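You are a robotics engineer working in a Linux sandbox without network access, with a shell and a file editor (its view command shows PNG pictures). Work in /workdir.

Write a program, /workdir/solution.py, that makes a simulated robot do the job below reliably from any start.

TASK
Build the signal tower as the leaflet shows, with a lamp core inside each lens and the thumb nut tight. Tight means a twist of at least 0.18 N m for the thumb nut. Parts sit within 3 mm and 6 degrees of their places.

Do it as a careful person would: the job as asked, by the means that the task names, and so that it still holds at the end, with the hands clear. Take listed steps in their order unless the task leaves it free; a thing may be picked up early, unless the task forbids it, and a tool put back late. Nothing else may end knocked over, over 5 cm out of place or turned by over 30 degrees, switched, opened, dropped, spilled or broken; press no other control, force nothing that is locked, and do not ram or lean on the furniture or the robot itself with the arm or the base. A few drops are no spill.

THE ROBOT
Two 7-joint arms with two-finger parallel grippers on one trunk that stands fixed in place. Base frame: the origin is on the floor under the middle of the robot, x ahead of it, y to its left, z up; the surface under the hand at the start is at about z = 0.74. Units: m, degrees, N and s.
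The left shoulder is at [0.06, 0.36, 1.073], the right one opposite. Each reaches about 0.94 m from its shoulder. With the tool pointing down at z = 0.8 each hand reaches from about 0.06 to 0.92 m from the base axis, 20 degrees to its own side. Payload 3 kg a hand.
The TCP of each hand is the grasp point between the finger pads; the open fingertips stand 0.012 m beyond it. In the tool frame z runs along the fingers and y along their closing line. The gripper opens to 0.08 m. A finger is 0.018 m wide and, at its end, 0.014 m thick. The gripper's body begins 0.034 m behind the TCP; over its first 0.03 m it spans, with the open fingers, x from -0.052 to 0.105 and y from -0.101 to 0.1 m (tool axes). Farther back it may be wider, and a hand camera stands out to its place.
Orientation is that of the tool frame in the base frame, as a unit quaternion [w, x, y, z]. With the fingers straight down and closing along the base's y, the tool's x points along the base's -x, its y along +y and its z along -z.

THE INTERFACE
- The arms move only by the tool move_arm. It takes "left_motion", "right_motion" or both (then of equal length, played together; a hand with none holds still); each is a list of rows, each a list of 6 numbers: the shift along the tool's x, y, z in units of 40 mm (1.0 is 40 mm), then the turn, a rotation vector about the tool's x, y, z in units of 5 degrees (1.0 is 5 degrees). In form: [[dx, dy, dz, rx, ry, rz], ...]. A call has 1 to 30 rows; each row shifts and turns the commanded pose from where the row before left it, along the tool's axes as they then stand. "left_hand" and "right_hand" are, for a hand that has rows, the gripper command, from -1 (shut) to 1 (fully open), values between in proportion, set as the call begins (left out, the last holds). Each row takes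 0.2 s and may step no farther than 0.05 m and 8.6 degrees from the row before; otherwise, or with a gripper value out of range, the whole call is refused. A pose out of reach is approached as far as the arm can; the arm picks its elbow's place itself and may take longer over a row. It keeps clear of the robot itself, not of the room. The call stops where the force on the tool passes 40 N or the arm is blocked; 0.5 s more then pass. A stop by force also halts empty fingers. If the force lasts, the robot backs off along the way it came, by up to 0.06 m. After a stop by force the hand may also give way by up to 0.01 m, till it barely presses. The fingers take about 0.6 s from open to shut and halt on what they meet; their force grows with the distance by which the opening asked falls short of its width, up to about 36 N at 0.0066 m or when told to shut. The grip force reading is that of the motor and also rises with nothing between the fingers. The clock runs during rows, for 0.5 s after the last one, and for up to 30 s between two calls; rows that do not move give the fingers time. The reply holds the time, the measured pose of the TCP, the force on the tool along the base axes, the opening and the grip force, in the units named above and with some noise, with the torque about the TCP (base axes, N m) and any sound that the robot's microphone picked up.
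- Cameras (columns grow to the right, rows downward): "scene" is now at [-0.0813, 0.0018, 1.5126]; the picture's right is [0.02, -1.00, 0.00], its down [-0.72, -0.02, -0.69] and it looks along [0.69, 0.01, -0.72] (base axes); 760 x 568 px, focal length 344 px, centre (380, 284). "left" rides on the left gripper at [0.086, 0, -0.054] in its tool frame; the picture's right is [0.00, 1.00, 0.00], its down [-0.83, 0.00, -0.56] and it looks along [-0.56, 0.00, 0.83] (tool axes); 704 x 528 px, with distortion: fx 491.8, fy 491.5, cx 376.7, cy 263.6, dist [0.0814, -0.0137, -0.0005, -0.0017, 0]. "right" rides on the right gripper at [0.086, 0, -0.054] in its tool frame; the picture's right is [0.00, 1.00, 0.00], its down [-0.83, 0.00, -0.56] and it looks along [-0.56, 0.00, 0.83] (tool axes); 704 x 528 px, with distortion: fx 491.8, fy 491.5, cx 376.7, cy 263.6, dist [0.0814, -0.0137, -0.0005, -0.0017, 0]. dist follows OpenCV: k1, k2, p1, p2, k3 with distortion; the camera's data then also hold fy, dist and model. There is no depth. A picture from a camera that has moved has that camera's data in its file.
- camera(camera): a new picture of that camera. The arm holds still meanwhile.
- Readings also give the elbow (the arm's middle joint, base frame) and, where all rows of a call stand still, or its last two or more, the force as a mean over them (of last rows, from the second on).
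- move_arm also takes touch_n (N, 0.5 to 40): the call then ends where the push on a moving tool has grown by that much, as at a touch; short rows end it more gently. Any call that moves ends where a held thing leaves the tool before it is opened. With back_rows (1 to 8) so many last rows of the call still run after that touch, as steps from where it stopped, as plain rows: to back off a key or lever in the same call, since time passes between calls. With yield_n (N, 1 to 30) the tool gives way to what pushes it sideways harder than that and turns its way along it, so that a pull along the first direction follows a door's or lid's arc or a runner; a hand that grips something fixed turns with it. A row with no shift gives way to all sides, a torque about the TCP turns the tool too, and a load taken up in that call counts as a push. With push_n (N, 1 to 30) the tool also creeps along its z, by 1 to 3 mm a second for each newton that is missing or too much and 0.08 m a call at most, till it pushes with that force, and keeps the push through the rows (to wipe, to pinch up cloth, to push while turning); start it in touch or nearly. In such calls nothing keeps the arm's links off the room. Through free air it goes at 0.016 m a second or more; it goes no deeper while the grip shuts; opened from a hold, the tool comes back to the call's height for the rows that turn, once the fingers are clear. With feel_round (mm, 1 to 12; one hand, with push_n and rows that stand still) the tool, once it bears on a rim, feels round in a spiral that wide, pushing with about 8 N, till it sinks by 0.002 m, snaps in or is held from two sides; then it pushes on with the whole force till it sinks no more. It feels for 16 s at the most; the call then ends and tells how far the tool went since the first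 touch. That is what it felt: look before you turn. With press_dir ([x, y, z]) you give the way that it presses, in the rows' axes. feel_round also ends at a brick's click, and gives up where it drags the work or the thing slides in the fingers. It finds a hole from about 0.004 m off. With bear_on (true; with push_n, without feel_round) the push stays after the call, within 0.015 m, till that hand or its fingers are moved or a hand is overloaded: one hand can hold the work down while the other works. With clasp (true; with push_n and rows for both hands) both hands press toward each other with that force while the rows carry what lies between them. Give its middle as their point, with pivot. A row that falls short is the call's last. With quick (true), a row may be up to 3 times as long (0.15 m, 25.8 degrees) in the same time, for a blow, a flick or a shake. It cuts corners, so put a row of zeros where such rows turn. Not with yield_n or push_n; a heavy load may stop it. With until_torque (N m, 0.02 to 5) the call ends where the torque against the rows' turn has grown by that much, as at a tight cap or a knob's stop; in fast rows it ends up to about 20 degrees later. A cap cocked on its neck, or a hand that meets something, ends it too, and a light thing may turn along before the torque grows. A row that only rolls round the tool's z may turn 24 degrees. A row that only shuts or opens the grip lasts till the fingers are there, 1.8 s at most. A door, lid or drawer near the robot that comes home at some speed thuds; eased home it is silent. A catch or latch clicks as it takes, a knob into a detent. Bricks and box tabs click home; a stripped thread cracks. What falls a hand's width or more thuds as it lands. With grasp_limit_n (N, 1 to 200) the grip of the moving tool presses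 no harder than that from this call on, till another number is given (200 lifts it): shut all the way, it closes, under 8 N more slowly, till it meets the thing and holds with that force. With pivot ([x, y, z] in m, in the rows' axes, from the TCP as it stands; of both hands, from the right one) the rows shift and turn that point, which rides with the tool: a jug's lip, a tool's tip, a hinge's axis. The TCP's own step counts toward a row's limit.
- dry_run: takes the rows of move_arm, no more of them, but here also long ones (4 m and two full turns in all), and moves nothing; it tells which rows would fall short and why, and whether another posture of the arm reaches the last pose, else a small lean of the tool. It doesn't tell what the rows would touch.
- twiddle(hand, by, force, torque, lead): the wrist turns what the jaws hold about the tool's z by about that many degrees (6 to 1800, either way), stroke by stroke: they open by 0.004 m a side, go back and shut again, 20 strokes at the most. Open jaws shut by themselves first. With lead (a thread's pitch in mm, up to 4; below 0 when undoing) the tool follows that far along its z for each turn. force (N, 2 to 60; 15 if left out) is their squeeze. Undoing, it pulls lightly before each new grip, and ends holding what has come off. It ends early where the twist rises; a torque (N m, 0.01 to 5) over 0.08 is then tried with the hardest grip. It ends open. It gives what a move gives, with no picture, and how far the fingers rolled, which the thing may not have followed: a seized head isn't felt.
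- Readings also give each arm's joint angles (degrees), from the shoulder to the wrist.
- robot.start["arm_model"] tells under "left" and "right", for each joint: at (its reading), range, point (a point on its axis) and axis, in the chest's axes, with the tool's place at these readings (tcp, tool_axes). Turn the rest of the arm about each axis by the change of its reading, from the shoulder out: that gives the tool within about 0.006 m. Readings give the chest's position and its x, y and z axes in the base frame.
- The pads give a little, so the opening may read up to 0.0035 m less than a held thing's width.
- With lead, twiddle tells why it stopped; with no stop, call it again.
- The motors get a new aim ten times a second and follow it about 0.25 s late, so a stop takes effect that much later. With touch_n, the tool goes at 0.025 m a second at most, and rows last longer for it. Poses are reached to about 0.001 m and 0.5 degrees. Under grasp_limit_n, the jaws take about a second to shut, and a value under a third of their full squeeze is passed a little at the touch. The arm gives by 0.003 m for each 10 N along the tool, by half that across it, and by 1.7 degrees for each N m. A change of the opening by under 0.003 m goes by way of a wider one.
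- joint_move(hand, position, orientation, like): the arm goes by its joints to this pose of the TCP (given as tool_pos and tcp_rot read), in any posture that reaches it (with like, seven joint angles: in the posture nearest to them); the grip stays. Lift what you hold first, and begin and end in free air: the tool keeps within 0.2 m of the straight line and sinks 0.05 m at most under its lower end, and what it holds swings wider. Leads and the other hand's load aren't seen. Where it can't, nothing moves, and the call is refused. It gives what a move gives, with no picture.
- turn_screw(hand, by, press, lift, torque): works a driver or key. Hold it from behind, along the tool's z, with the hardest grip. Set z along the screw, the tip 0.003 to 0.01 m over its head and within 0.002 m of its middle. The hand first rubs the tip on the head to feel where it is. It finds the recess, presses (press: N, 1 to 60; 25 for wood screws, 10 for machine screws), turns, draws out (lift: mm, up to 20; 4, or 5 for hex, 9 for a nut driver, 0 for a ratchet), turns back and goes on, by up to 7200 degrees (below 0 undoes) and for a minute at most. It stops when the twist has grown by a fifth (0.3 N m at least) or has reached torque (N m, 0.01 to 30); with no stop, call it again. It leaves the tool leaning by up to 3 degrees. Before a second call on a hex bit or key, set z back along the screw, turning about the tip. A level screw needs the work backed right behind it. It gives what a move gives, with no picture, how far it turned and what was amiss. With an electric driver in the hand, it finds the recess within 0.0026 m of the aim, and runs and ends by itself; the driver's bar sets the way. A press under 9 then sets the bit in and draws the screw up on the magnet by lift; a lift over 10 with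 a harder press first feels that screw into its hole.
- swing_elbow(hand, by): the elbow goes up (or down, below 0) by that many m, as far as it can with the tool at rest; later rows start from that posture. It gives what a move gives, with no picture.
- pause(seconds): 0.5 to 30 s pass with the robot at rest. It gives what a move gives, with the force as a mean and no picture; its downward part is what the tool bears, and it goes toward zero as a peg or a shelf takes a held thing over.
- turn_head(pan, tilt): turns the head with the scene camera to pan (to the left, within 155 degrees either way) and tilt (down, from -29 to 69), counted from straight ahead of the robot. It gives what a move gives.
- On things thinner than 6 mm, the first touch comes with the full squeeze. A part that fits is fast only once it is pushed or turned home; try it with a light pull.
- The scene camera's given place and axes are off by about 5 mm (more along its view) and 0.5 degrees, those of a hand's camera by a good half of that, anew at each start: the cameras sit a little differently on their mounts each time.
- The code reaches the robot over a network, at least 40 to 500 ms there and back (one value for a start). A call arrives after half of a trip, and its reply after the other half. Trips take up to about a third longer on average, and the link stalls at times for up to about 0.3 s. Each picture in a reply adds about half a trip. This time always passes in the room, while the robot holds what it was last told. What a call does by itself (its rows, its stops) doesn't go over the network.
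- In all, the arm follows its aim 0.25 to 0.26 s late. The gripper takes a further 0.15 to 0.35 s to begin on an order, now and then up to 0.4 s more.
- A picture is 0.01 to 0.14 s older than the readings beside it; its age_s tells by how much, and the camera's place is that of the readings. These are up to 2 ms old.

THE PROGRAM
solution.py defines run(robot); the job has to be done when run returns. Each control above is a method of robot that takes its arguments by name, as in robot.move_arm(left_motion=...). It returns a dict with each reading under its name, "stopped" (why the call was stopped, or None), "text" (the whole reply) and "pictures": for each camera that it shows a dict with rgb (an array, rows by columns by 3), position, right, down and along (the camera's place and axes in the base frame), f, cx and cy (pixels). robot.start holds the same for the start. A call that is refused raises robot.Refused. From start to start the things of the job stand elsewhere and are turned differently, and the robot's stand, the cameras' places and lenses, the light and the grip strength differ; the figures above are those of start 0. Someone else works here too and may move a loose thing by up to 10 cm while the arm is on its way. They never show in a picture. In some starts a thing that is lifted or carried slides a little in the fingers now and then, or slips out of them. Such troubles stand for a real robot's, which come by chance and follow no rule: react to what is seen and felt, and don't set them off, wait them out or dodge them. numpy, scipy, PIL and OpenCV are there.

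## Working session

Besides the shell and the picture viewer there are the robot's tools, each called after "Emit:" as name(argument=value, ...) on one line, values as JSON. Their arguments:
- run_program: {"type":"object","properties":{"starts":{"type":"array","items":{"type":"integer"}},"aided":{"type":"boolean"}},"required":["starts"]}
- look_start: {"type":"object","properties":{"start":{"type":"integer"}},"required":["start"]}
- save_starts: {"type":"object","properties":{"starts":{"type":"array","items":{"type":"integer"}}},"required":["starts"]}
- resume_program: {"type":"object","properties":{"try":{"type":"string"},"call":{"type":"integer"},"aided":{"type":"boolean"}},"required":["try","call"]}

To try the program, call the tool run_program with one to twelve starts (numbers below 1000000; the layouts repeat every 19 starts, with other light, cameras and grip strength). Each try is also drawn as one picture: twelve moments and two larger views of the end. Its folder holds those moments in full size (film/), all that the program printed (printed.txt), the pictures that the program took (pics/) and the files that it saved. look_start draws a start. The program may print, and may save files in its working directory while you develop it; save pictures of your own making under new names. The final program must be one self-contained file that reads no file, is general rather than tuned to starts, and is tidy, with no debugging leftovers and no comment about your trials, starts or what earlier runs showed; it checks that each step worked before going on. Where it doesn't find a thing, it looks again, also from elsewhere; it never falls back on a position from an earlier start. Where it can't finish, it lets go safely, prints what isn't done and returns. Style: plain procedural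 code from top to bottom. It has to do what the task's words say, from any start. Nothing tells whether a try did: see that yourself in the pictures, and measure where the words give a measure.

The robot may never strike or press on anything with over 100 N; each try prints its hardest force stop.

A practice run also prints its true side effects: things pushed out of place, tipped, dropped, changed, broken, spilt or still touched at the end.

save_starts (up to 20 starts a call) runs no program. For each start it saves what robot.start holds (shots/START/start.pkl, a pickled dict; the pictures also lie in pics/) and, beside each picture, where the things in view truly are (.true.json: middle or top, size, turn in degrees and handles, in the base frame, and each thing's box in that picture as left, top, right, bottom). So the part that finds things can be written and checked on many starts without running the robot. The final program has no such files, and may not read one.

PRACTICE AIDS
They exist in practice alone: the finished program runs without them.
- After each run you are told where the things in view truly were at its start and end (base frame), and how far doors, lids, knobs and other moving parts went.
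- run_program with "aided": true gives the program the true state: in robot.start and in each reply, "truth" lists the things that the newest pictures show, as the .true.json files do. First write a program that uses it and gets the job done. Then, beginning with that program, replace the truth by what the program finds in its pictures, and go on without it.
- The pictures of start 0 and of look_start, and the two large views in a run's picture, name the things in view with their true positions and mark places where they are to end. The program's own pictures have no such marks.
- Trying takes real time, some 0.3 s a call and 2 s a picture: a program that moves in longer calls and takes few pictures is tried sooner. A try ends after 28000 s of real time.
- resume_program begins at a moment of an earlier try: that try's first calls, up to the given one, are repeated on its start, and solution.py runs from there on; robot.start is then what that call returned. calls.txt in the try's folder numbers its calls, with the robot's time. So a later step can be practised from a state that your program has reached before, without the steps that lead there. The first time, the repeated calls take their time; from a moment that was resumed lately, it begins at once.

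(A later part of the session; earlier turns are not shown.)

```bash
cd /workdir && ls && ls src dev runs && cat src/10_head.py src/20_vision.py
```

```text
dev
pics
runs
shots
solution.py
src
start0
dev:
_all.py
base.py
cam.py
fit0.py
kin.py
lib.py
mos.py
mount0L.npy
r_collect.py
t_detect.py

runs:
002_start0
003_start0
004_start0
006_start0

src:
10_head.py
20_vision.py
30_arm.py
40_survey.py
"""Builds the signal tower: threads the parts on the rod in the leaflet's order and tightens the nut.

All parts are round, so each is found and measured by fitting its drawn outline to the edges in
the hand cameras' pictures. Lengths are in metres and angles in degrees, unless marked otherwise.
"""
import cv2
import numpy as np
from scipy.ndimage import gaussian_filter1d, maximum_filter
from scipy.spatial.transform import Rotation

MM = 0.001
UP = np.array([0.0, 0.0, 1.0])
HANDS = ("left", "right")

# The hand camera on its mount, in the tool frame (columns: right, down, along).
CAMERA_AT = np.array([0.0862, 0.0, -0.0542])
CAMERA_AXES = np.array([[0.0, -0.82693, -0.56231], [1.0, 0.0, 0.0], [0.0, -0.56231, 0.82693]])
TABLE_BLUE = np.array([103.0, 125.0, 146.0])

# Shapes in mm, as circles (radius, height over the underside): those that make the outline,
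# and those that show on top.
LENS = {"outline": [(25, 0), (25, 30)], "marks": [(22, 30)], "face": (22, 25, 30)}
SHAPES = {
    "lamp core": {"colour": "white", "outline": [(10.5, 0), (10.5, 23)], "marks": [(4.0, 23)], "face": (5, 10, 23)},
    "green lens": {"colour": "green", **LENS},
    "orange lens": {"colour": "amber", **LENS},
    "red lens": {"colour": "red", **LENS},
    "divider disc": {"colour": "black", "outline": [(25.5, 3), (25.5, 11), (20, 14)], "marks": [(4.0, 14)],
                     "face": (6, 24, 12)},
    "buzzer": {"colour": "grey", "outline": [(25, 3), (25, 25)], "marks": [(3.8, 25)], "face": (6, 24, 25)},
    "top cover": {"colour": "black", "outline": [(25, 0), (25, 8), (17, 12), (6, 14)], "marks": [(3.5, 14)],
                  "face": (6, 24, 10)},
    "thumb nut": {"colour": "amber", "outline": [(13, 5), (13, 16)], "marks": [(3.3, 16)], "face": (5, 12, 16)},
    "base": {"colour": "black", "outline": [(46, 0), (46, 6), (25, 35.5)], "marks": [], "face": (8, 44, 7)},
}

ROD_TOP = 0.190
GRIP_FORCE = 20.0


class Trouble(Exception):
    """A step could not be done."""


# ---------------------------------------------------------------- pictures

def turn(axis, degrees):
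    return Rotation.from_euler(axis, degrees, degrees=True).as_matrix()


def colour_masks(rgb):
    """One mask for each colour of the job, from a picture that is balanced on the table."""
    hsv = cv2.cvtColor(cv2.GaussianBlur(rgb, (0, 0), 0.8), cv2.COLOR_RGB2HSV)
    hue, sat, val = hsv[..., 0], hsv[..., 1], hsv[..., 2]
    blue = (hue > 185) & (hue < 240)
    masks = {"table": blue & (sat > 0.17) & (sat < 0.55) & (val > 62),
             "green": (hue > 90) & (hue < 175) & (sat > 0.35),
             "amber": (hue > 16) & (hue < 62) & (sat > 0.38),
             "red": ((hue > 325) | (hue < 14)) & (sat > 0.35),
             "white": (sat < 0.17) & (val > 135),
             "grey": (sat < 0.15) & (val > 80) & (val < 175),
             "black": ((sat < 0.17) & (val < 105)) | ((sat < 0.4) & (val < 55))}
    return {name: mask.astype(np.float32) for name, mask in masks.items()}


def remount(view, mount):
    """The view as it is with the camera shifted and turned on its mount."""
    at, axes = view["given"]
    return {**view, "at": at + axes @ mount[:3], "axes": axes @ Rotation.from_rotvec(mount[3:]).as_matrix()}


def make_view(picture, mount):
    rgb = picture["rgb"].astype(np.float32)
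    blue = (rgb[..., 2] > 1.15 * rgb[..., 0]) & (rgb[..., 2] > 1.04 * rgb[..., 1]) & (rgb[..., 2] > 60)
    if blue.mean() > 0.03:
        rgb *= (TABLE_BLUE / np.median(rgb[blue], axis=0)).astype(np.float32)
    at = np.array(picture["position"], float)
    axes = Rotation.from_matrix(np.array([picture["right"], picture["down"], picture["along"]]).T).as_matrix()
    tool_axes = axes @ CAMERA_AXES.T
    view = {"rgb": rgb, "masks": colour_masks(rgb), "given": (at, axes),
            "tool": (at - tool_axes @ CAMERA_AT, tool_axes),
            "focal": np.array([picture["f"], picture.get("fy", picture["f"])]),
            "centre": np.array([picture["cx"], picture["cy"]]), "dist": picture.get("dist", np.zeros(5))}
    return remount(view, mount)


def project(view, points):
    local = (points - view["at"]) @ view["axes"]
    depth = np.maximum(local[..., 2], 1e-3)
    x, y = np.clip(local[..., 0] / depth, -1.5, 1.5), np.clip(local[..., 1] / depth, -1.5, 1.5)
    k1, k2, p1, p2, k3 = view["dist"]
    r2 = x * x + y * y
    gain = 1 + r2 * (k1 + r2 * (k2 + r2 * k3))
    bent = np.stack([x * gain + 2 * p1 * x * y + p2 * (r2 + 2 * x * x),
                     y * gain + p1 * (r2 + 2 * y * y) + 2 * p2 * x * y], axis=-1)
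    return bent * view["focal"] + view["centre"]


def sample(image, pixels):
    """The image at a 2-d array of pixel places; zero outside."""
    pixels = pixels.astype(np.float32)
    return cv2.remap(image, pixels[..., 0], pixels[..., 1], cv2.INTER_LINEAR)


def in_picture(view, pixels, margin=4):
    size = np.array(view["rgb"].shape[1::-1])
    return np.all((pixels > margin) & (pixels < size - 1 - margin), axis=-1)


# ---------------------------------------------------------------- fitting shapes to edges

def circle(radius, height, count):
    angle = np.arange(count) * 2 * np.pi / count
    return np.stack([radius * np.cos(angle), radius * np.sin(angle), np.full(count, height)], axis=1) * MM


def normals_of(start, end):
    step = end - start
    return np.stack([step[:, 1], -step[:, 0]], axis=1) / np.maximum(np.linalg.norm(step, axis=1), 1e-9)[:, None]


def outline_points(view, circles, pose, count=72):
    """Points of a round body that lie on its outline in the picture, and the outward normals there."""
    points = np.concatenate([circle(radius, height, 96) for radius, height in circles])
    pixels = project(view, pose[0] + points @ pose[1].T)
    hull = cv2.convexHull(pixels.astype(np.float32), clockwise=False, returnPoints=False).ravel()
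    after = np.roll(hull, -1)
    ends = np.concatenate([[0], np.cumsum(np.linalg.norm(pixels[after] - pixels[hull], axis=1))])
    where = np.interp((np.arange(count) + 0.5) * ends[-1] / count, ends, np.arange(len(ends)))
    side = np.minimum(where.astype(int), len(hull) - 1)
    share = (where - side)[:, None]
    first, second = hull[side], after[side]
    return points[first] * (1 - share) + points[second] * share, normals_of(pixels[first], pixels[second])


def mark_points(view, points, pose):
    """The points of a circle, and its normals in the picture."""
    pixels = project(view, pose[0] + points @ pose[1].T)
    return points, normals_of(np.roll(pixels, 1, axis=0), np.roll(pixels, -1, axis=0))


def find_edges(view, pixels, normals, reach, colour=None):
    """The best edge along each normal within reach pixels, and its strength.

    With a colour, edges that have it on the inside and not on the outside are preferred."""
    steps = np.arange(-np.ceil(reach) - 3, np.ceil(reach) + 3.01, 0.5)
    lines = pixels[:, None] + steps[None, :, None] * normals[:, None]
    slope = 2 * np.linalg.norm(gaussian_filter1d(sample(view["rgb"], lines), 1.5, axis=1, order=1), axis=2)
    merit = np.sqrt(slope) * np.exp(-0.5 * (steps / reach) ** 2) * in_picture(view, lines)
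    if colour:
        member = sample(view["masks"][colour], lines)
        merit *= (0.4 + np.roll(member, 5, axis=1)) * (1.4 - np.roll(member, -5, axis=1))
    merit *= (slope >= np.roll(slope, 1, axis=1)) & (slope >= np.roll(slope, -1, axis=1))
    rows, best = np.arange(len(pixels)), merit[:, 6:-6].argmax(axis=1) + 6
    before, peak, after = (slope[rows, best + shift] for shift in (-1, 0, 1))
    offset = steps[best] + np.clip(0.25 * (before - after) / np.minimum(before - 2 * peak + after, -1e-6), -0.5, 0.5)
    return pixels + offset[:, None] * normals, peak * (merit[rows, best] > 0)


def match(view, pose, points, normals, reach, colour=None):
    """Pairs points of a body with edges in the picture."""
    edges, strength = find_edges(view, project(view, pose[0] + points @ pose[1].T), normals, reach, colour)
    return {"points": points, "normals": normals, "edges": edges, "weight": np.clip((strength - 1.5) / 4, 0, 1)}


def misfit(view, pose, pairs):
    pixels = project(view, pose[0] + pairs["points"] @ pose[1].T)
    return np.sum((pixels - pairs["edges"]) * pairs["normals"], axis=1)


def agreement(view, pose, pairs, within=1.2):
    """The share of the points in the picture that lie on a clear edge."""
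    shown = in_picture(view, project(view, pose[0] + pairs["points"] @ pose[1].T))
    good = (np.abs(misfit(view, pose, pairs)) < within) & (pairs["weight"] > 0.3) & shown
    return good.sum() / max(shown.sum(), 0.6 * len(shown))


def solve(errors_at, weights, values, scale):
    """One robust least-squares step for values that are counted in units of their prior spread."""
    errors = errors_at(values)
    slopes = np.stack([(errors_at(values + nudge) - errors) / 0.01 for nudge in np.eye(len(values)) * 0.01], axis=1)
    step = np.zeros(len(values))
    for _ in range(8):
        weighted = slopes.T * (weights / (1 + ((errors + slopes @ step) / scale) ** 2))
        step = -np.linalg.solve(weighted @ slopes + np.eye(len(values)), weighted @ errors + values)
    return values + step


def shifted(pose, change):
    return pose[0] + change[:3], Rotation.from_rotvec(change[3:6]).as_matrix() @ pose[1]


def match_shape(view, shape, pose, reach):
    pairs = [match(view, pose, *outline_points(view, shape["outline"], pose), reach, shape["colour"])]
    for radius, height in shape["marks"]:
        points = circle(radius, height, 48 if radius > 10 else 16)
        pairs.append(match(view, pose, *mark_points(view, points, pose), min(reach, 4)))
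    return pairs


def fit_shape(views, name, pose, freedom, reach):
    """Fits a part's pose (middle of its underside, axes) to the views, starting within reach (m).

    Each row of freedom is one way in which the pose may change (shift, turn in radians), as long
    as it is likely to. Returns the pose and how well its outline and its marks then agree."""
    shape, values = SHAPES[name], np.zeros(len(freedom))
    pixels = reach * views[0]["focal"][0] / np.linalg.norm(pose[0] - views[0]["at"])
    for window in np.geomspace(max(pixels, 3.0), 1.5, 3 if pixels < 6 else 5):
        now = shifted(pose, values @ freedom)
        found = [(view, pairs) for view in views for pairs in match_shape(view, shape, now, window)]
        weights = np.concatenate([pairs["weight"] for _, pairs in found])

        def errors_at(x):
            trial = shifted(pose, x @ freedom)
            return np.concatenate([misfit(view, trial, pairs) for view, pairs in found])
        values = solve(errors_at, weights, values, max(0.5, window / 4))
    now = shifted(pose, values @ freedom)
    scores = np.mean([[agreement(view, now, pairs) for pairs in match_shape(view, shape, now, 2.5)]
                      for view in views], axis=0)
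    return now, scores[0], scores[-1]


def freedom_of(flat, height=0.0, tilt=0.0):
    return np.diag([flat, flat, height, np.radians(tilt), np.radians(tilt), 0.0])[[flat > 0] * 2 + [height > 0]
                                                                                  + [tilt > 0] * 2 + [False]]


# ---------------------------------------------------------------- finding parts on the table

def flat_grid(low, high, step, height):
    x, y = np.meshgrid(np.arange(low[0], high[0], step), np.arange(low[1], high[1], step), indexing="ij")
    return np.stack([x, y, np.full_like(x, height)], axis=-1)


def ring_kernel(inner, outer):
    steps = np.arange(-np.ceil(outer), np.ceil(outer) + 1)
    distance = np.hypot(*np.meshgrid(steps, steps))
    kernel = np.clip(outer + 0.5 - distance, 0, 1) * np.clip(distance - inner + 0.5, 0, 1)
    return (kernel / kernel.sum()).astype(np.float32)


def colour_contrast(view, name, pose):
    """How much of the part's top has its colour, and how much of the band round its outline has."""
    shape = SHAPES[name]
    inner, outer, height = shape["face"]
    mask = view["masks"][shape["colour"]]
    face = np.concatenate([circle(radius, height, 24) for radius in np.linspace(inner, outer, 4)[1:3]])
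    band, _ = outline_points(view, [(radius + 4, level) for radius, level in shape["outline"]], pose)
    return [float(sample(mask, project(view, pose[0] + points @ pose[1].T)[None]).mean()) for points in (face, band)]


def detect(view, name, table_z, low, high):
    """Upright parts of one kind between the corners low and high, as (score, place), best first."""
    shape, step = SHAPES[name], 2.5
    inner, outer, height = shape["face"]
    grid = flat_grid(np.array(low) - 0.06, np.array(high) + 0.06, step * MM, table_z + height * MM)
    pixels = project(view, grid)
    own, table = sample(view["masks"][shape["colour"]], pixels), sample(view["masks"]["table"], pixels)
    around = ring_kernel((outer + 4) / step, (outer + 12) / step)
    fill = cv2.filter2D(own, -1, ring_kernel(inner / step, outer / step))
    merit = (fill - 0.7 * cv2.filter2D(own, -1, around)) * (cv2.filter2D(table, -1, around) > 0.2)
    inside = np.all((grid[..., :2] >= low) & (grid[..., :2] <= high), axis=-1)
    peaks = np.argwhere((merit == maximum_filter(merit, int(outer / step) + 3)) & (merit > 0.4) & inside)
    found = []
    for row, column in sorted(peaks, key=lambda peak: -merit[tuple(peak)])[:8]:
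        start = np.array([*grid[row, column, :2], table_z])
        if colour_contrast(view, name, (start, np.eye(3)))[1] > 0.6:
            continue
        pose, outline, marks = fit_shape([view], name, (start, np.eye(3)), freedom_of(0.01, 0.002), 0.004)
        face, band = colour_contrast(view, name, pose)
        score = (0.7 * outline + 0.3 * marks) * min(1.0, face / 0.8) * min(1.0, 1.3 - band)
        if score > 0.45 and all(np.linalg.norm(pose[0] - place) > 0.012 for _, place in found):
            found.append((score, pose[0]))
    return sorted(found, key=lambda item: -item[0])
```

```bash
cd /workdir && cat src/30_arm.py src/40_survey.py dev/lib.py dev/r_collect.py dev/t_detect.py
```

```text
# ---------------------------------------------------------------- the arm's shape and room to move

def tool_axes(heading, lean):
    """The tool with its camera toward heading; a lean tips the fingers that way and the camera up."""
    return turn("z", heading) @ turn("y", -lean) @ np.diag([1.0, -1.0, -1.0])


def forward(job, hand, joints):
    """The tool's place and axes for these joint angles, and each joint's point and axis."""
    model = job["arm_model"][hand]
    points, axes = np.array(model["point"]) + job["chest"], np.array(model["axis"])
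    turns = Rotation.from_rotvec(axes * np.radians(joints - model["at"])[:, None]).as_matrix()
    rotation, shift = np.eye(3), np.zeros(3)
    for index, joint in enumerate(turns):
        pivot = rotation @ points[index] + shift
        axes[index] = rotation @ axes[index]
        rotation = rotation @ joint
        shift = pivot - rotation @ points[index]
        points[index] = pivot
    return rotation @ (model["tcp"] + job["chest"]) + shift, rotation @ np.array(model["tool_axes"]).T, points, axes


def inverse(job, hand, place, axes, joints):
    """Joint angles near the given ones that reach a pose with the elbow up, or None."""
    for _ in range(25):
        at, now, points, lines = forward(job, hand, joints)
        error = np.concatenate([place - at, 0.3 * Rotation.from_matrix(axes @ now.T).as_rotvec()])
        if np.linalg.norm(error) < 0.002:
            return joints
        slopes = np.vstack([np.cross(lines, at - points).T, 0.3 * lines.T]) * [1, 1, 0, 1, 1, 1, 1]
        step = np.degrees(slopes.T @ np.linalg.solve(slopes @ slopes.T + 3e-4 * np.eye(6), error))
        joints = joints + step * min(1.0, 25 / np.abs(step).max())
    return None


def posture(job, hand, place, axes):
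    """Joint angles for a pose, well inside the joints' ranges and with the wrist bent, or None."""
    model = job["arm_model"][hand]
    offset = place - job["chest"] - model["point"][0]
    joints = np.array([np.degrees(np.arctan2(offset[1], offset[0])) * model["axis"][0][2], 35, 0, 100, 0, 45, 0])
    _, plain, _, lines = forward(job, hand, joints)
    swing = Rotation.align_vectors([plain[:, 2]], [axes[:, 2]])[0].as_matrix()
    joints[6] = np.degrees(Rotation.from_matrix(swing @ axes @ plain.T).as_rotvec() @ lines[6])
    joints = inverse(job, hand, place, axes, joints)
    if joints is None:
        return None
    low, high = np.array(model["range"]).T
    joints[6] = (joints[6] - (low[6] + high[6]) / 2 + 180) % 360 - 180 + (low[6] + high[6]) / 2
    usable = np.all((joints > low + 14) & (joints < high - 14)) and joints[3] > 35 and joints[5] > 14
    return joints if usable else None


def box_distance(points, middle, half):
    excess = np.abs(points - middle) - half
    return np.linalg.norm(np.maximum(excess, 0), axis=-1) + np.minimum(excess.max(axis=-1), 0)


def bar_distance(points, start, end, radius):
    line = end - start
    share = np.clip((points - start) @ line / (line @ line), 0, 1)
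    return np.linalg.norm(points - start - share[:, None] * line, axis=1) - radius


def hand_clearance(cloud, place, axes, opening):
    """The least distance between the obstacle points and the gripper."""
    local = (cloud - place) @ axes / MM
    local = local[np.linalg.norm(local - [0, 0, -70], axis=1) < 170]
    if len(local) == 0:
        return 0.05
    local[:, 1] = np.abs(local[:, 1])
    side = opening / MM / 2
    boxes = np.array([[0, side + 7, 1, 9, 7, 11], [0, side + 17, -22, 11, 10, 12], [0, 0, -70, 21, 101, 36],
                      [-38, 0, -65, 14, 17, 20], [90, 0, -65, 18, 15, 17], [55, 0, -82, 30, 8, 15],
                      [0, 40, -125, 45, 50, 20]])
    return min(box_distance(local[:, None], boxes[:, :3], boxes[:, 3:]).min() * MM, 0.05)


def arm_clearance(job, hand, cloud, joints):
    """The least distance between the obstacle points and the wrist or the forearm."""
    place, axes, points, lines = forward(job, hand, joints)
    wrist, elbow, blade = points[4], points[3], 0.065 * lines[5]
    bars = [(place - 0.15 * axes[:, 2], place - 0.25 * axes[:, 2], 0.048), (wrist, place - 0.2 * axes[:, 2], 0.05),
            (wrist - blade, wrist + blade, 0.055), (wrist - blade, elbow, 0.05), (wrist + blade, elbow, 0.05)]
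    return min(bar_distance(cloud, *bar).min() for bar in bars)


def body_points(place, radius, height):
    """Points on the side and the top of an upright cylinder (mm)."""
    rings = [circle(radius, level, max(4, int(radius))) for level in np.linspace(0, height, int(height / 8) + 2)]
    return place + np.concatenate(rings + [circle(radius / 2, height, 8)])


def obstacles(job, but=None):
    """Points on all that the arm must keep off, except one loose part."""
    foot = job["tower"]
    clouds = [job["surroundings"], body_points(foot, 47, 10), body_points(foot, 26, job["stack"] / MM),
              body_points(foot, 3, ROD_TOP / MM)]
    for part in job["loose"]:
        if part is not but:
            clouds.append(body_points(part["place"], *np.max(SHAPES[part["name"]]["outline"], axis=0)))
    return np.concatenate(clouds)


# ---------------------------------------------------------------- moving

def command(job, control, **arguments):
    reply = getattr(job["robot"], control)(**arguments)
    job["now"] = reply
    return reply


def look(job, hand):
    return make_view(job["robot"].camera(camera=hand)["pictures"][hand], job["mount"][hand])


def tool_pose(job, hand):
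    w, x, y, z = job["now"][hand + "_tcp_rot"]
    return np.array(job["now"][hand + "_tool_pos"]), Rotation.from_quat([x, y, z, w]).as_matrix()


def rows_between(start, end, step):
    rotation = Rotation.from_matrix(start[1].T @ end[1]).as_rotvec()
    count = int(max(np.linalg.norm(end[0] - start[0]) / step, np.degrees(np.linalg.norm(rotation)) / 8)) + 1
    rows = []
    for index in range(count):
        axes = start[1] @ Rotation.from_rotvec(rotation * index / count).as_matrix()
        shift = axes.T @ (end[0] - start[0]) / count
        rows.append(np.concatenate([shift / 0.04, np.degrees(rotation) / count / 5]).tolist())
    return rows


def follow(job, hand, poses, step=0.04, opening=None, **options):
    """Moves the tool through the poses; returns whether it got to the end without a stop."""
    path = [tool_pose(job, hand)] + list(poses)
    rows = [row for start, end in zip(path, path[1:]) for row in rows_between(start, end, step)]
    if opening is not None:
        options[hand + "_hand"] = float(np.clip(opening / 0.04 - 1, -1, 1))
    for first in range(0, len(rows), 30):
        if command(job, "move_arm", **{hand + "_motion": rows[first:first + 30]}, **options)["stopped"]:
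            return False
    return True


def shift_by(job, hand, shift, **options):
    place, axes = tool_pose(job, hand)
    return follow(job, hand, [(place + shift, axes)], **options)


def settle(job, hand, place, axes, within=0.6 * MM, tries=4):
    """Closes in on a pose by the readings; returns the distance that is left."""
    for attempt in range(tries + 1):
        at, now = tool_pose(job, hand)
        left = np.linalg.norm((place - at) * [1, 1, 0.6])
        askew = np.degrees(Rotation.from_matrix(axes @ now.T).magnitude()) > 0.45
        if (left < within and not askew) or attempt == tries:
            return left
        if not follow(job, hand, [(at + (place - at) * (1.0 if left > 0.002 else 0.8), axes if askew else now)], 0.02):
            return np.inf


def set_grip(job, hand, opening, force=GRIP_FORCE):
    """Sets the opening (0 grips); returns the opening that the fingers reach."""
    order = {hand + "_motion": [[0.0] * 6], hand + "_hand": float(np.clip(opening / 0.04 - 1, -1, 1))}
    return command(job, "move_arm", grasp_limit_n=force, **order)[hand + "_finger_gap"]


def crossing(job, hand, place, axes, level):
    """Poses at one height from over the tool to over a place, turning as the joints would."""
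    at, now = tool_pose(job, hand)
    first = np.array(job["now"][hand + "_joint angles"])
    last = posture(job, hand, place, axes)
    if last is None:
        last = inverse(job, hand, place, axes, first)
    if last is None:
        raise Trouble("a pose is out of reach")
    shares = np.linspace(0, 1, int(np.abs(last - first).max() / 25) + 3)
    turned = [forward(job, hand, first + (last - first) * share)[1] for share in shares[1:-1]]
    return [(np.append(at[:2] + (place[:2] - at[:2]) * share, level), between)
            for share, between in zip(shares, [now] + turned + [axes])]


def travel(job, hand, place, axes, opening=None):
    """Goes up, across above the rod and down to a pose, with the other arm out of the way."""
    other = HANDS[hand == "left"]
    if job["working"] == other:
        park(job, other)
    job["working"] = hand
    cloud = obstacles(job)
    lowest = job["tower"][2] + ROD_TOP + 0.05
    for level in max(lowest, min(place[2], tool_pose(job, hand)[0][2])) + np.array([0.0, 0.04, 0.09]):
        path = crossing(job, hand, place, axes, level)
        if min(hand_clearance(cloud, *pose, 0.08) for pose in path) > 0.015:
            break
    if tool_pose(job, hand)[0][2] > level:
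        path[0] = tool_pose(job, hand)
    if place[2] > level:
        path.pop()
    if not follow(job, hand, path + [(place, axes)], opening=opening):
        raise Trouble("the %s arm was stopped on its way" % hand)


def park(job, hand):
    side = 1 if hand == "left" else -1
    job["working"] = hand
    travel(job, hand, np.array([0.46, 0.42 * side + 0.5 * job["tower"][1], job["tower"][2] + 0.34]), tool_axes(180, 0))
    job["working"] = None


# ---------------------------------------------------------------- the survey

def overview(job, stations):
    """Pictures from high over the table, by both hands; a station is (x, y of the left, y of the right, lean)."""
    views = []
    for x, left_y, right_y, lean in stations:
        for hand, y in zip(HANDS, (left_y, right_y)):
            job["working"] = hand
            travel(job, hand, np.array([x, y, job["tower"][2] + 0.37]), tool_axes(180, lean))
            views.append((hand, look(job, hand)))
    return views


def cluster(sightings, radius):
    """Groups (name, score, place) by place; each group is (place, summed score by name)."""
    groups = []
    for name, score, place in sorted(sightings, key=lambda item: -item[1]):
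        near = [group for group in groups if np.linalg.norm(group[0][:2] - place[:2]) < radius]
        if not near:
            groups.append((place, {}))
        scores = (near or groups[-1:])[0][1]
        scores[name] = scores.get(name, 0.0) + score
    return groups
import os; os.environ['OPENBLAS_NUM_THREADS']='1'; os.environ['OMP_NUM_THREADS']='1'
import glob, json, pickle, time, sys, os
_src=''.join(open(f).read() for f in sorted(glob.glob('/workdir/src/[0-9]*.py')))
exec(compile(_src,'/workdir/dev/_all.py','exec')); open('/workdir/dev/_all.py','w').write(_src)
cv2.setNumThreads(1); np.set_printoptions(precision=4,suppress=True,linewidth=170)
def loadpic(path):
    c=json.load(open(path[:-4]+'.json')); c['rgb']=cv2.imread(path)[:,:,::-1].copy(); return c
def loadview(path,mount=np.zeros(6)): return make_view(loadpic(path),np.array(mount,float))
def draw(view,items,crop=None,scale=1,size=None):
    """items: (name,pose)"""
    im=np.clip(view['rgb'],0,255); im=(255*(im/255)**0.75).astype(np.uint8)
    x0=y0=0
    if crop is not None:
        uv=project(view,items[0][1][0]+items[0][1][1][:,2]*0.012); r=int(crop*492/np.linalg.norm(items[0][1][0]-view['at']))
        x0,y0=int(uv[0])-r,int(uv[1])-r
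        im=cv2.warpAffine(im,np.float32([[1,0,-x0],[0,1,-y0]]),(2*r,2*r)); scale=size/(2*r)
    im=cv2.resize(im,None,fx=scale,fy=scale,interpolation=cv2.INTER_CUBIC) if size is None else cv2.resize(im,(size,size),interpolation=cv2.INTER_CUBIC)
    for name,pose in items:
        for pr in match_shape(view,SHAPES[name],pose,2.5):
            uv=project(view,pose[0]+pr['points']@pose[1].T); e=misfit(view,pose,pr)
            for p,d,w in zip(uv,e,pr['weight']):
                q=((p-[x0,y0]+0.5)*scale-0.5)
                cv2.circle(im,(int(q[0]*16),int(q[1]*16)),14,(255,255,0) if abs(d)<1.2 and w>0.3 else (255,0,255),-1,cv2.LINE_AA,4)
    return im[::-1,::-1,::-1].copy()
def sheet(ims,cols,path='/tmp/a.png'):
    ims=list(ims)
    while len(ims)%cols: ims.append(ims[0]*0)
    cv2.imwrite(path,np.vstack([np.hstack(ims[i:i+cols]) for i in range(0,len(ims),cols)]))
def label(im,t):
    for i,l in enumerate(str(t).split('\n')): cv2.putText(im,l,(3,12+13*i),0,0.4,(0,255,255),1)
    return im

def run(robot):
    job={"robot":robot,"now":robot.start,"arm_model":robot.start["arm_model"],"chest":np.array(robot.start["chest position"]),
         "mount":{h:np.zeros(6) for h in HANDS},"tower":np.array([0.65,0.05,0.74]),"stack":0.04,"loose":[],"surroundings":np.zeros((0,3)),"working":None}
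    import time
    t0=time.process_time()
    views=overview(job,[(0.47,0.33,-0.12,0),(0.62,0.30,-0.16,15)])
    S=[('base',s,p) for h,v in views for s,p in detect(v,'base',0.74,(0.5,-0.3),(0.78,0.4))]
    G=cluster(S,0.02); print(G,time.process_time()-t0)
    job['tower']=np.append(max(G,key=lambda g:g[1]['base'])[0][:2],0.74)
    T=robot.start['truth']
    for h in HANDS: park(job,h)
    for h,sg in (('left',1),('right',-1)):
        for hd,ln in ((180+35*sg,0),(180-50*sg,0),(180-135*sg,0),(-80*sg,62),(40*sg,62)):
            p=job['tower']+[0,0,0.21]; R=tool_axes(hd,ln)
            q=posture(job,h,p,R)
            if q is None: print(h,hd,ln,'no posture'); continue
            travel(job,h,p,R); look(job,h)
            print(h,hd,ln,q.round(),job['now'][h+'_joint angles'],((tool_pose(job,h)[0]-p)*1000).round(1),job['now']['time'])
    if abs(job['tower'][0]-0.648)<0.01 and abs(job['tower'][1]-0.075)<0.01:
      for xy,h in (((0.742,0.351),'left'),((0.608,0.356),'left'),((0.6,0.247),'left'),((0.567,-0.239),'right'),((0.70,-0.115),'right'),((0.749,0.004),'right')):
        for hd,ln,z in ((180,0,0.80),(180 if h=='left' else 215,-30,0.80)):
            travel(job,h,np.array([xy[0]+(-0.03 if ln else 0),xy[1]+(-0.02 if ln and h=='right' else 0),z]),tool_axes(hd,ln)); look(job,h)
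exec(open('/workdir/dev/lib.py').read())
import collections
stat=collections.defaultdict(list); t0=time.time()
for i in range(int(sys.argv[1]),int(sys.argv[2])):
    s=pickle.load(open(f'shots/{i}/start.pkl','rb'))
    T={}
    for c in ['scene','left','right']:
        for t in json.load(open(f'shots/{i}/pics/000_{c}.true.json'))['things']: T[tuple(t['centre'])]=t
    bs=[]
    for h in HANDS:
        v=make_view(s['pictures'][h],np.zeros(6)); hit=set()
        for name in SHAPES:
            for sc,p in detect(v,name,0.74,(0.4,-0.55),(0.95,0.7)):
                if name=='base': bs.append((round(float(sc),2),p[:2].round(3).tolist())); continue
                k=min(T,key=lambda k:np.linalg.norm(np.array(k[:2])-p[:2])); d=np.linalg.norm(np.array(k[:2])-p[:2])
                tn=T[k]['name'] if d<0.015 else 'none'
                stat[(name,tn)].append(sc)
                if tn==name: hit.add(k)
                elif tn=='none' and sc>0.6: print(i,h,'false',name,round(float(sc),2),p)
        for k,t in T.items():
            if t['name'] in SHAPES and k not in hit:
                uv=project(v,np.array(k))
                if 35<uv[0]<670 and 35<uv[1]<390: print(i,h,'miss',t['name'],k,uv.round())
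    print(i,bs,[ (k[:2],t['yaw']) for k,t in T.items() if t['name']=='leaflet']) if i<19 else None
for k in sorted(stat): print(k,len(stat[k]),np.percentile(stat[k],[0,10,50,100]).round(2))
print(time.time()-t0)
```

```bash
cd /workdir && ls runs/006_start0 runs/006_start0/pics && cat runs/006_start0/printed.txt | head -40 && cat dev/mos.py && python dev/mos.py /tmp/a.png 4 0.6 1 $(ls runs/006_start0/pics/*.png | sed -n 4,15p)
```

```text
runs/006_start0:
calls.txt
film
film.png
pics
printed.txt
solution.py

runs/006_start0/pics:
000_left.json
000_left.png
000_right.json
000_right.png
000_scene.json
000_scene.png
002_left.json
002_left.png
005_right.json
005_right.png
007_left.json
007_left.png
010_right.json
010_right.png
015_left.json
015_left.png
018_left.json
018_left.png
020_left.json
020_left.png
025_left.json
025_left.png
029_left.json
029_left.png
033_right.json
033_right.png
036_right.json
036_right.png
038_right.json
038_right.png
043_right.json
043_right.png
047_right.json
047_right.png
051_left.json
051_left.png
054_left.json
054_left.png
056_left.json
056_left.png
059_left.json
059_left.png
061_left.json
061_left.png
064_left.json
064_left.png
068_right.json
068_right.png
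070_right.json
070_right.png
073_right.json
073_right.png
075_right.json
075_right.png
078_right.json
078_right.png
080_right.json
080_right.png
[(array([0.65492389, 0.07749609, 0.73526888]), {'base': np.float64(1.6388888888888888)})] 0.973172388
left 215 0 [ 25.  26.   0. 101.   0.  53.  60.] [14.0, 26.9, 12.9, 100.3, -7.1, 53.5, 64.6] [ 1.1 -0.7 -0.3] 22.6
left 130 0 [ 25.  26.   0. 101.   0.  53. -25.] [4.3, 28.5, 24.2, 99.7, -14.0, 55.1, -16.0] [0.5 0.  0.8] 27.7
left 45 0 [  25.   26.    0.  101.    0.   53. -110.] [-7.8, 31.7, 38.3, 100.2, -23.3, 56.3, -95.4] [-1.5  2.   0. ] 32.8
left -80 62 [ 16.  24.   0. 114.  88.  53.  49.] [-13.7, 27.9, 33.1, 114.2, 77.1, 41.7, 51.1] [ 1.6 -0.5  1.4] 42.8
left 40 62 [ 37.  27.   0. 109. -78.  62. -50.] [21.7, 29.1, 18.6, 107.9, -83.8, 68.6, -48.9] [ 0.2 -3.2 -1.2] 53.3
right 145 0 [36. 41.  0. 76. -0. 63. 71.] [26.6, 41.4, 13.9, 75.9, -10.6, 63.8, 76.5] [-2.3  0.6  3.9] 63.8
right 230 0 [ 36.  41.   0.  76.  -0.  63. -14.] [16.7, 44.9, 28.2, 74.6, -21.4, 65.8, -3.4] [ 0.5 -0.8  0.5] 68.8
right 315 0 [ 36.  41.   0.  76.  -0.  63. -99.] [9.3, 48.4, 39.7, 74.8, -30.7, 67.5, -83.9] [-0.3 -1.1 -1.9] 73.8
right 80 62 [ 31.  33.   0. 101.  94.  42.  55.] [-6.1, 42.4, 46.1, 101.6, 70.1, 21.7, 59.2] [ 0.7 -0.9 -0.9] 83.5
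right -40 62 [ 49.  44.   0.  81. -67.  73. -59.] [38.9, 45.0, 14.1, 80.5, -75.6, 78.9, -57.1] [-0.5 -1.3  2. ] 93.4
import sys,cv2,numpy as np
# mos.py out cols scale rot files...
out,cols,sc,rot=sys.argv[1],int(sys.argv[2]),float(sys.argv[3]),int(sys.argv[4])
ims=[]
for f in sys.argv[5:]:
    im=cv2.imread(f)
    if rot and 'scene' not in f: im=im[::-1,::-1].copy()
    im=cv2.resize(im,(int(704*sc),int(528*sc)),interpolation=cv2.INTER_AREA if sc<1 else cv2.INTER_CUBIC)
    cv2.putText(im,f.split('/')[-1][:-4],(5,15),0,0.5,(0,255,255),1)
    ims.append(im)
while len(ims)%cols: ims.append(ims[0]*0)
cv2.imwrite(out,np.vstack([np.hstack(ims[i:i+cols]) for i in range(0,len(ims),cols)]))
```

```bash
cd /workdir && P=runs/006_start0/pics; python dev/mos.py /tmp/a.png 4 0.65 1 $P/0{02_left,05_right,07_left,10_right,15_left,18_left,20_left,25_left,29_left,33_right,43_right,47_right}.png; python dev/mos.py /tmp/b.png 4 0.65 1 $P/0{51,54,56,59,61,64}_left.png $P/0{68,70,73,75,78,80}_right.png
```

```text
(no output)
```

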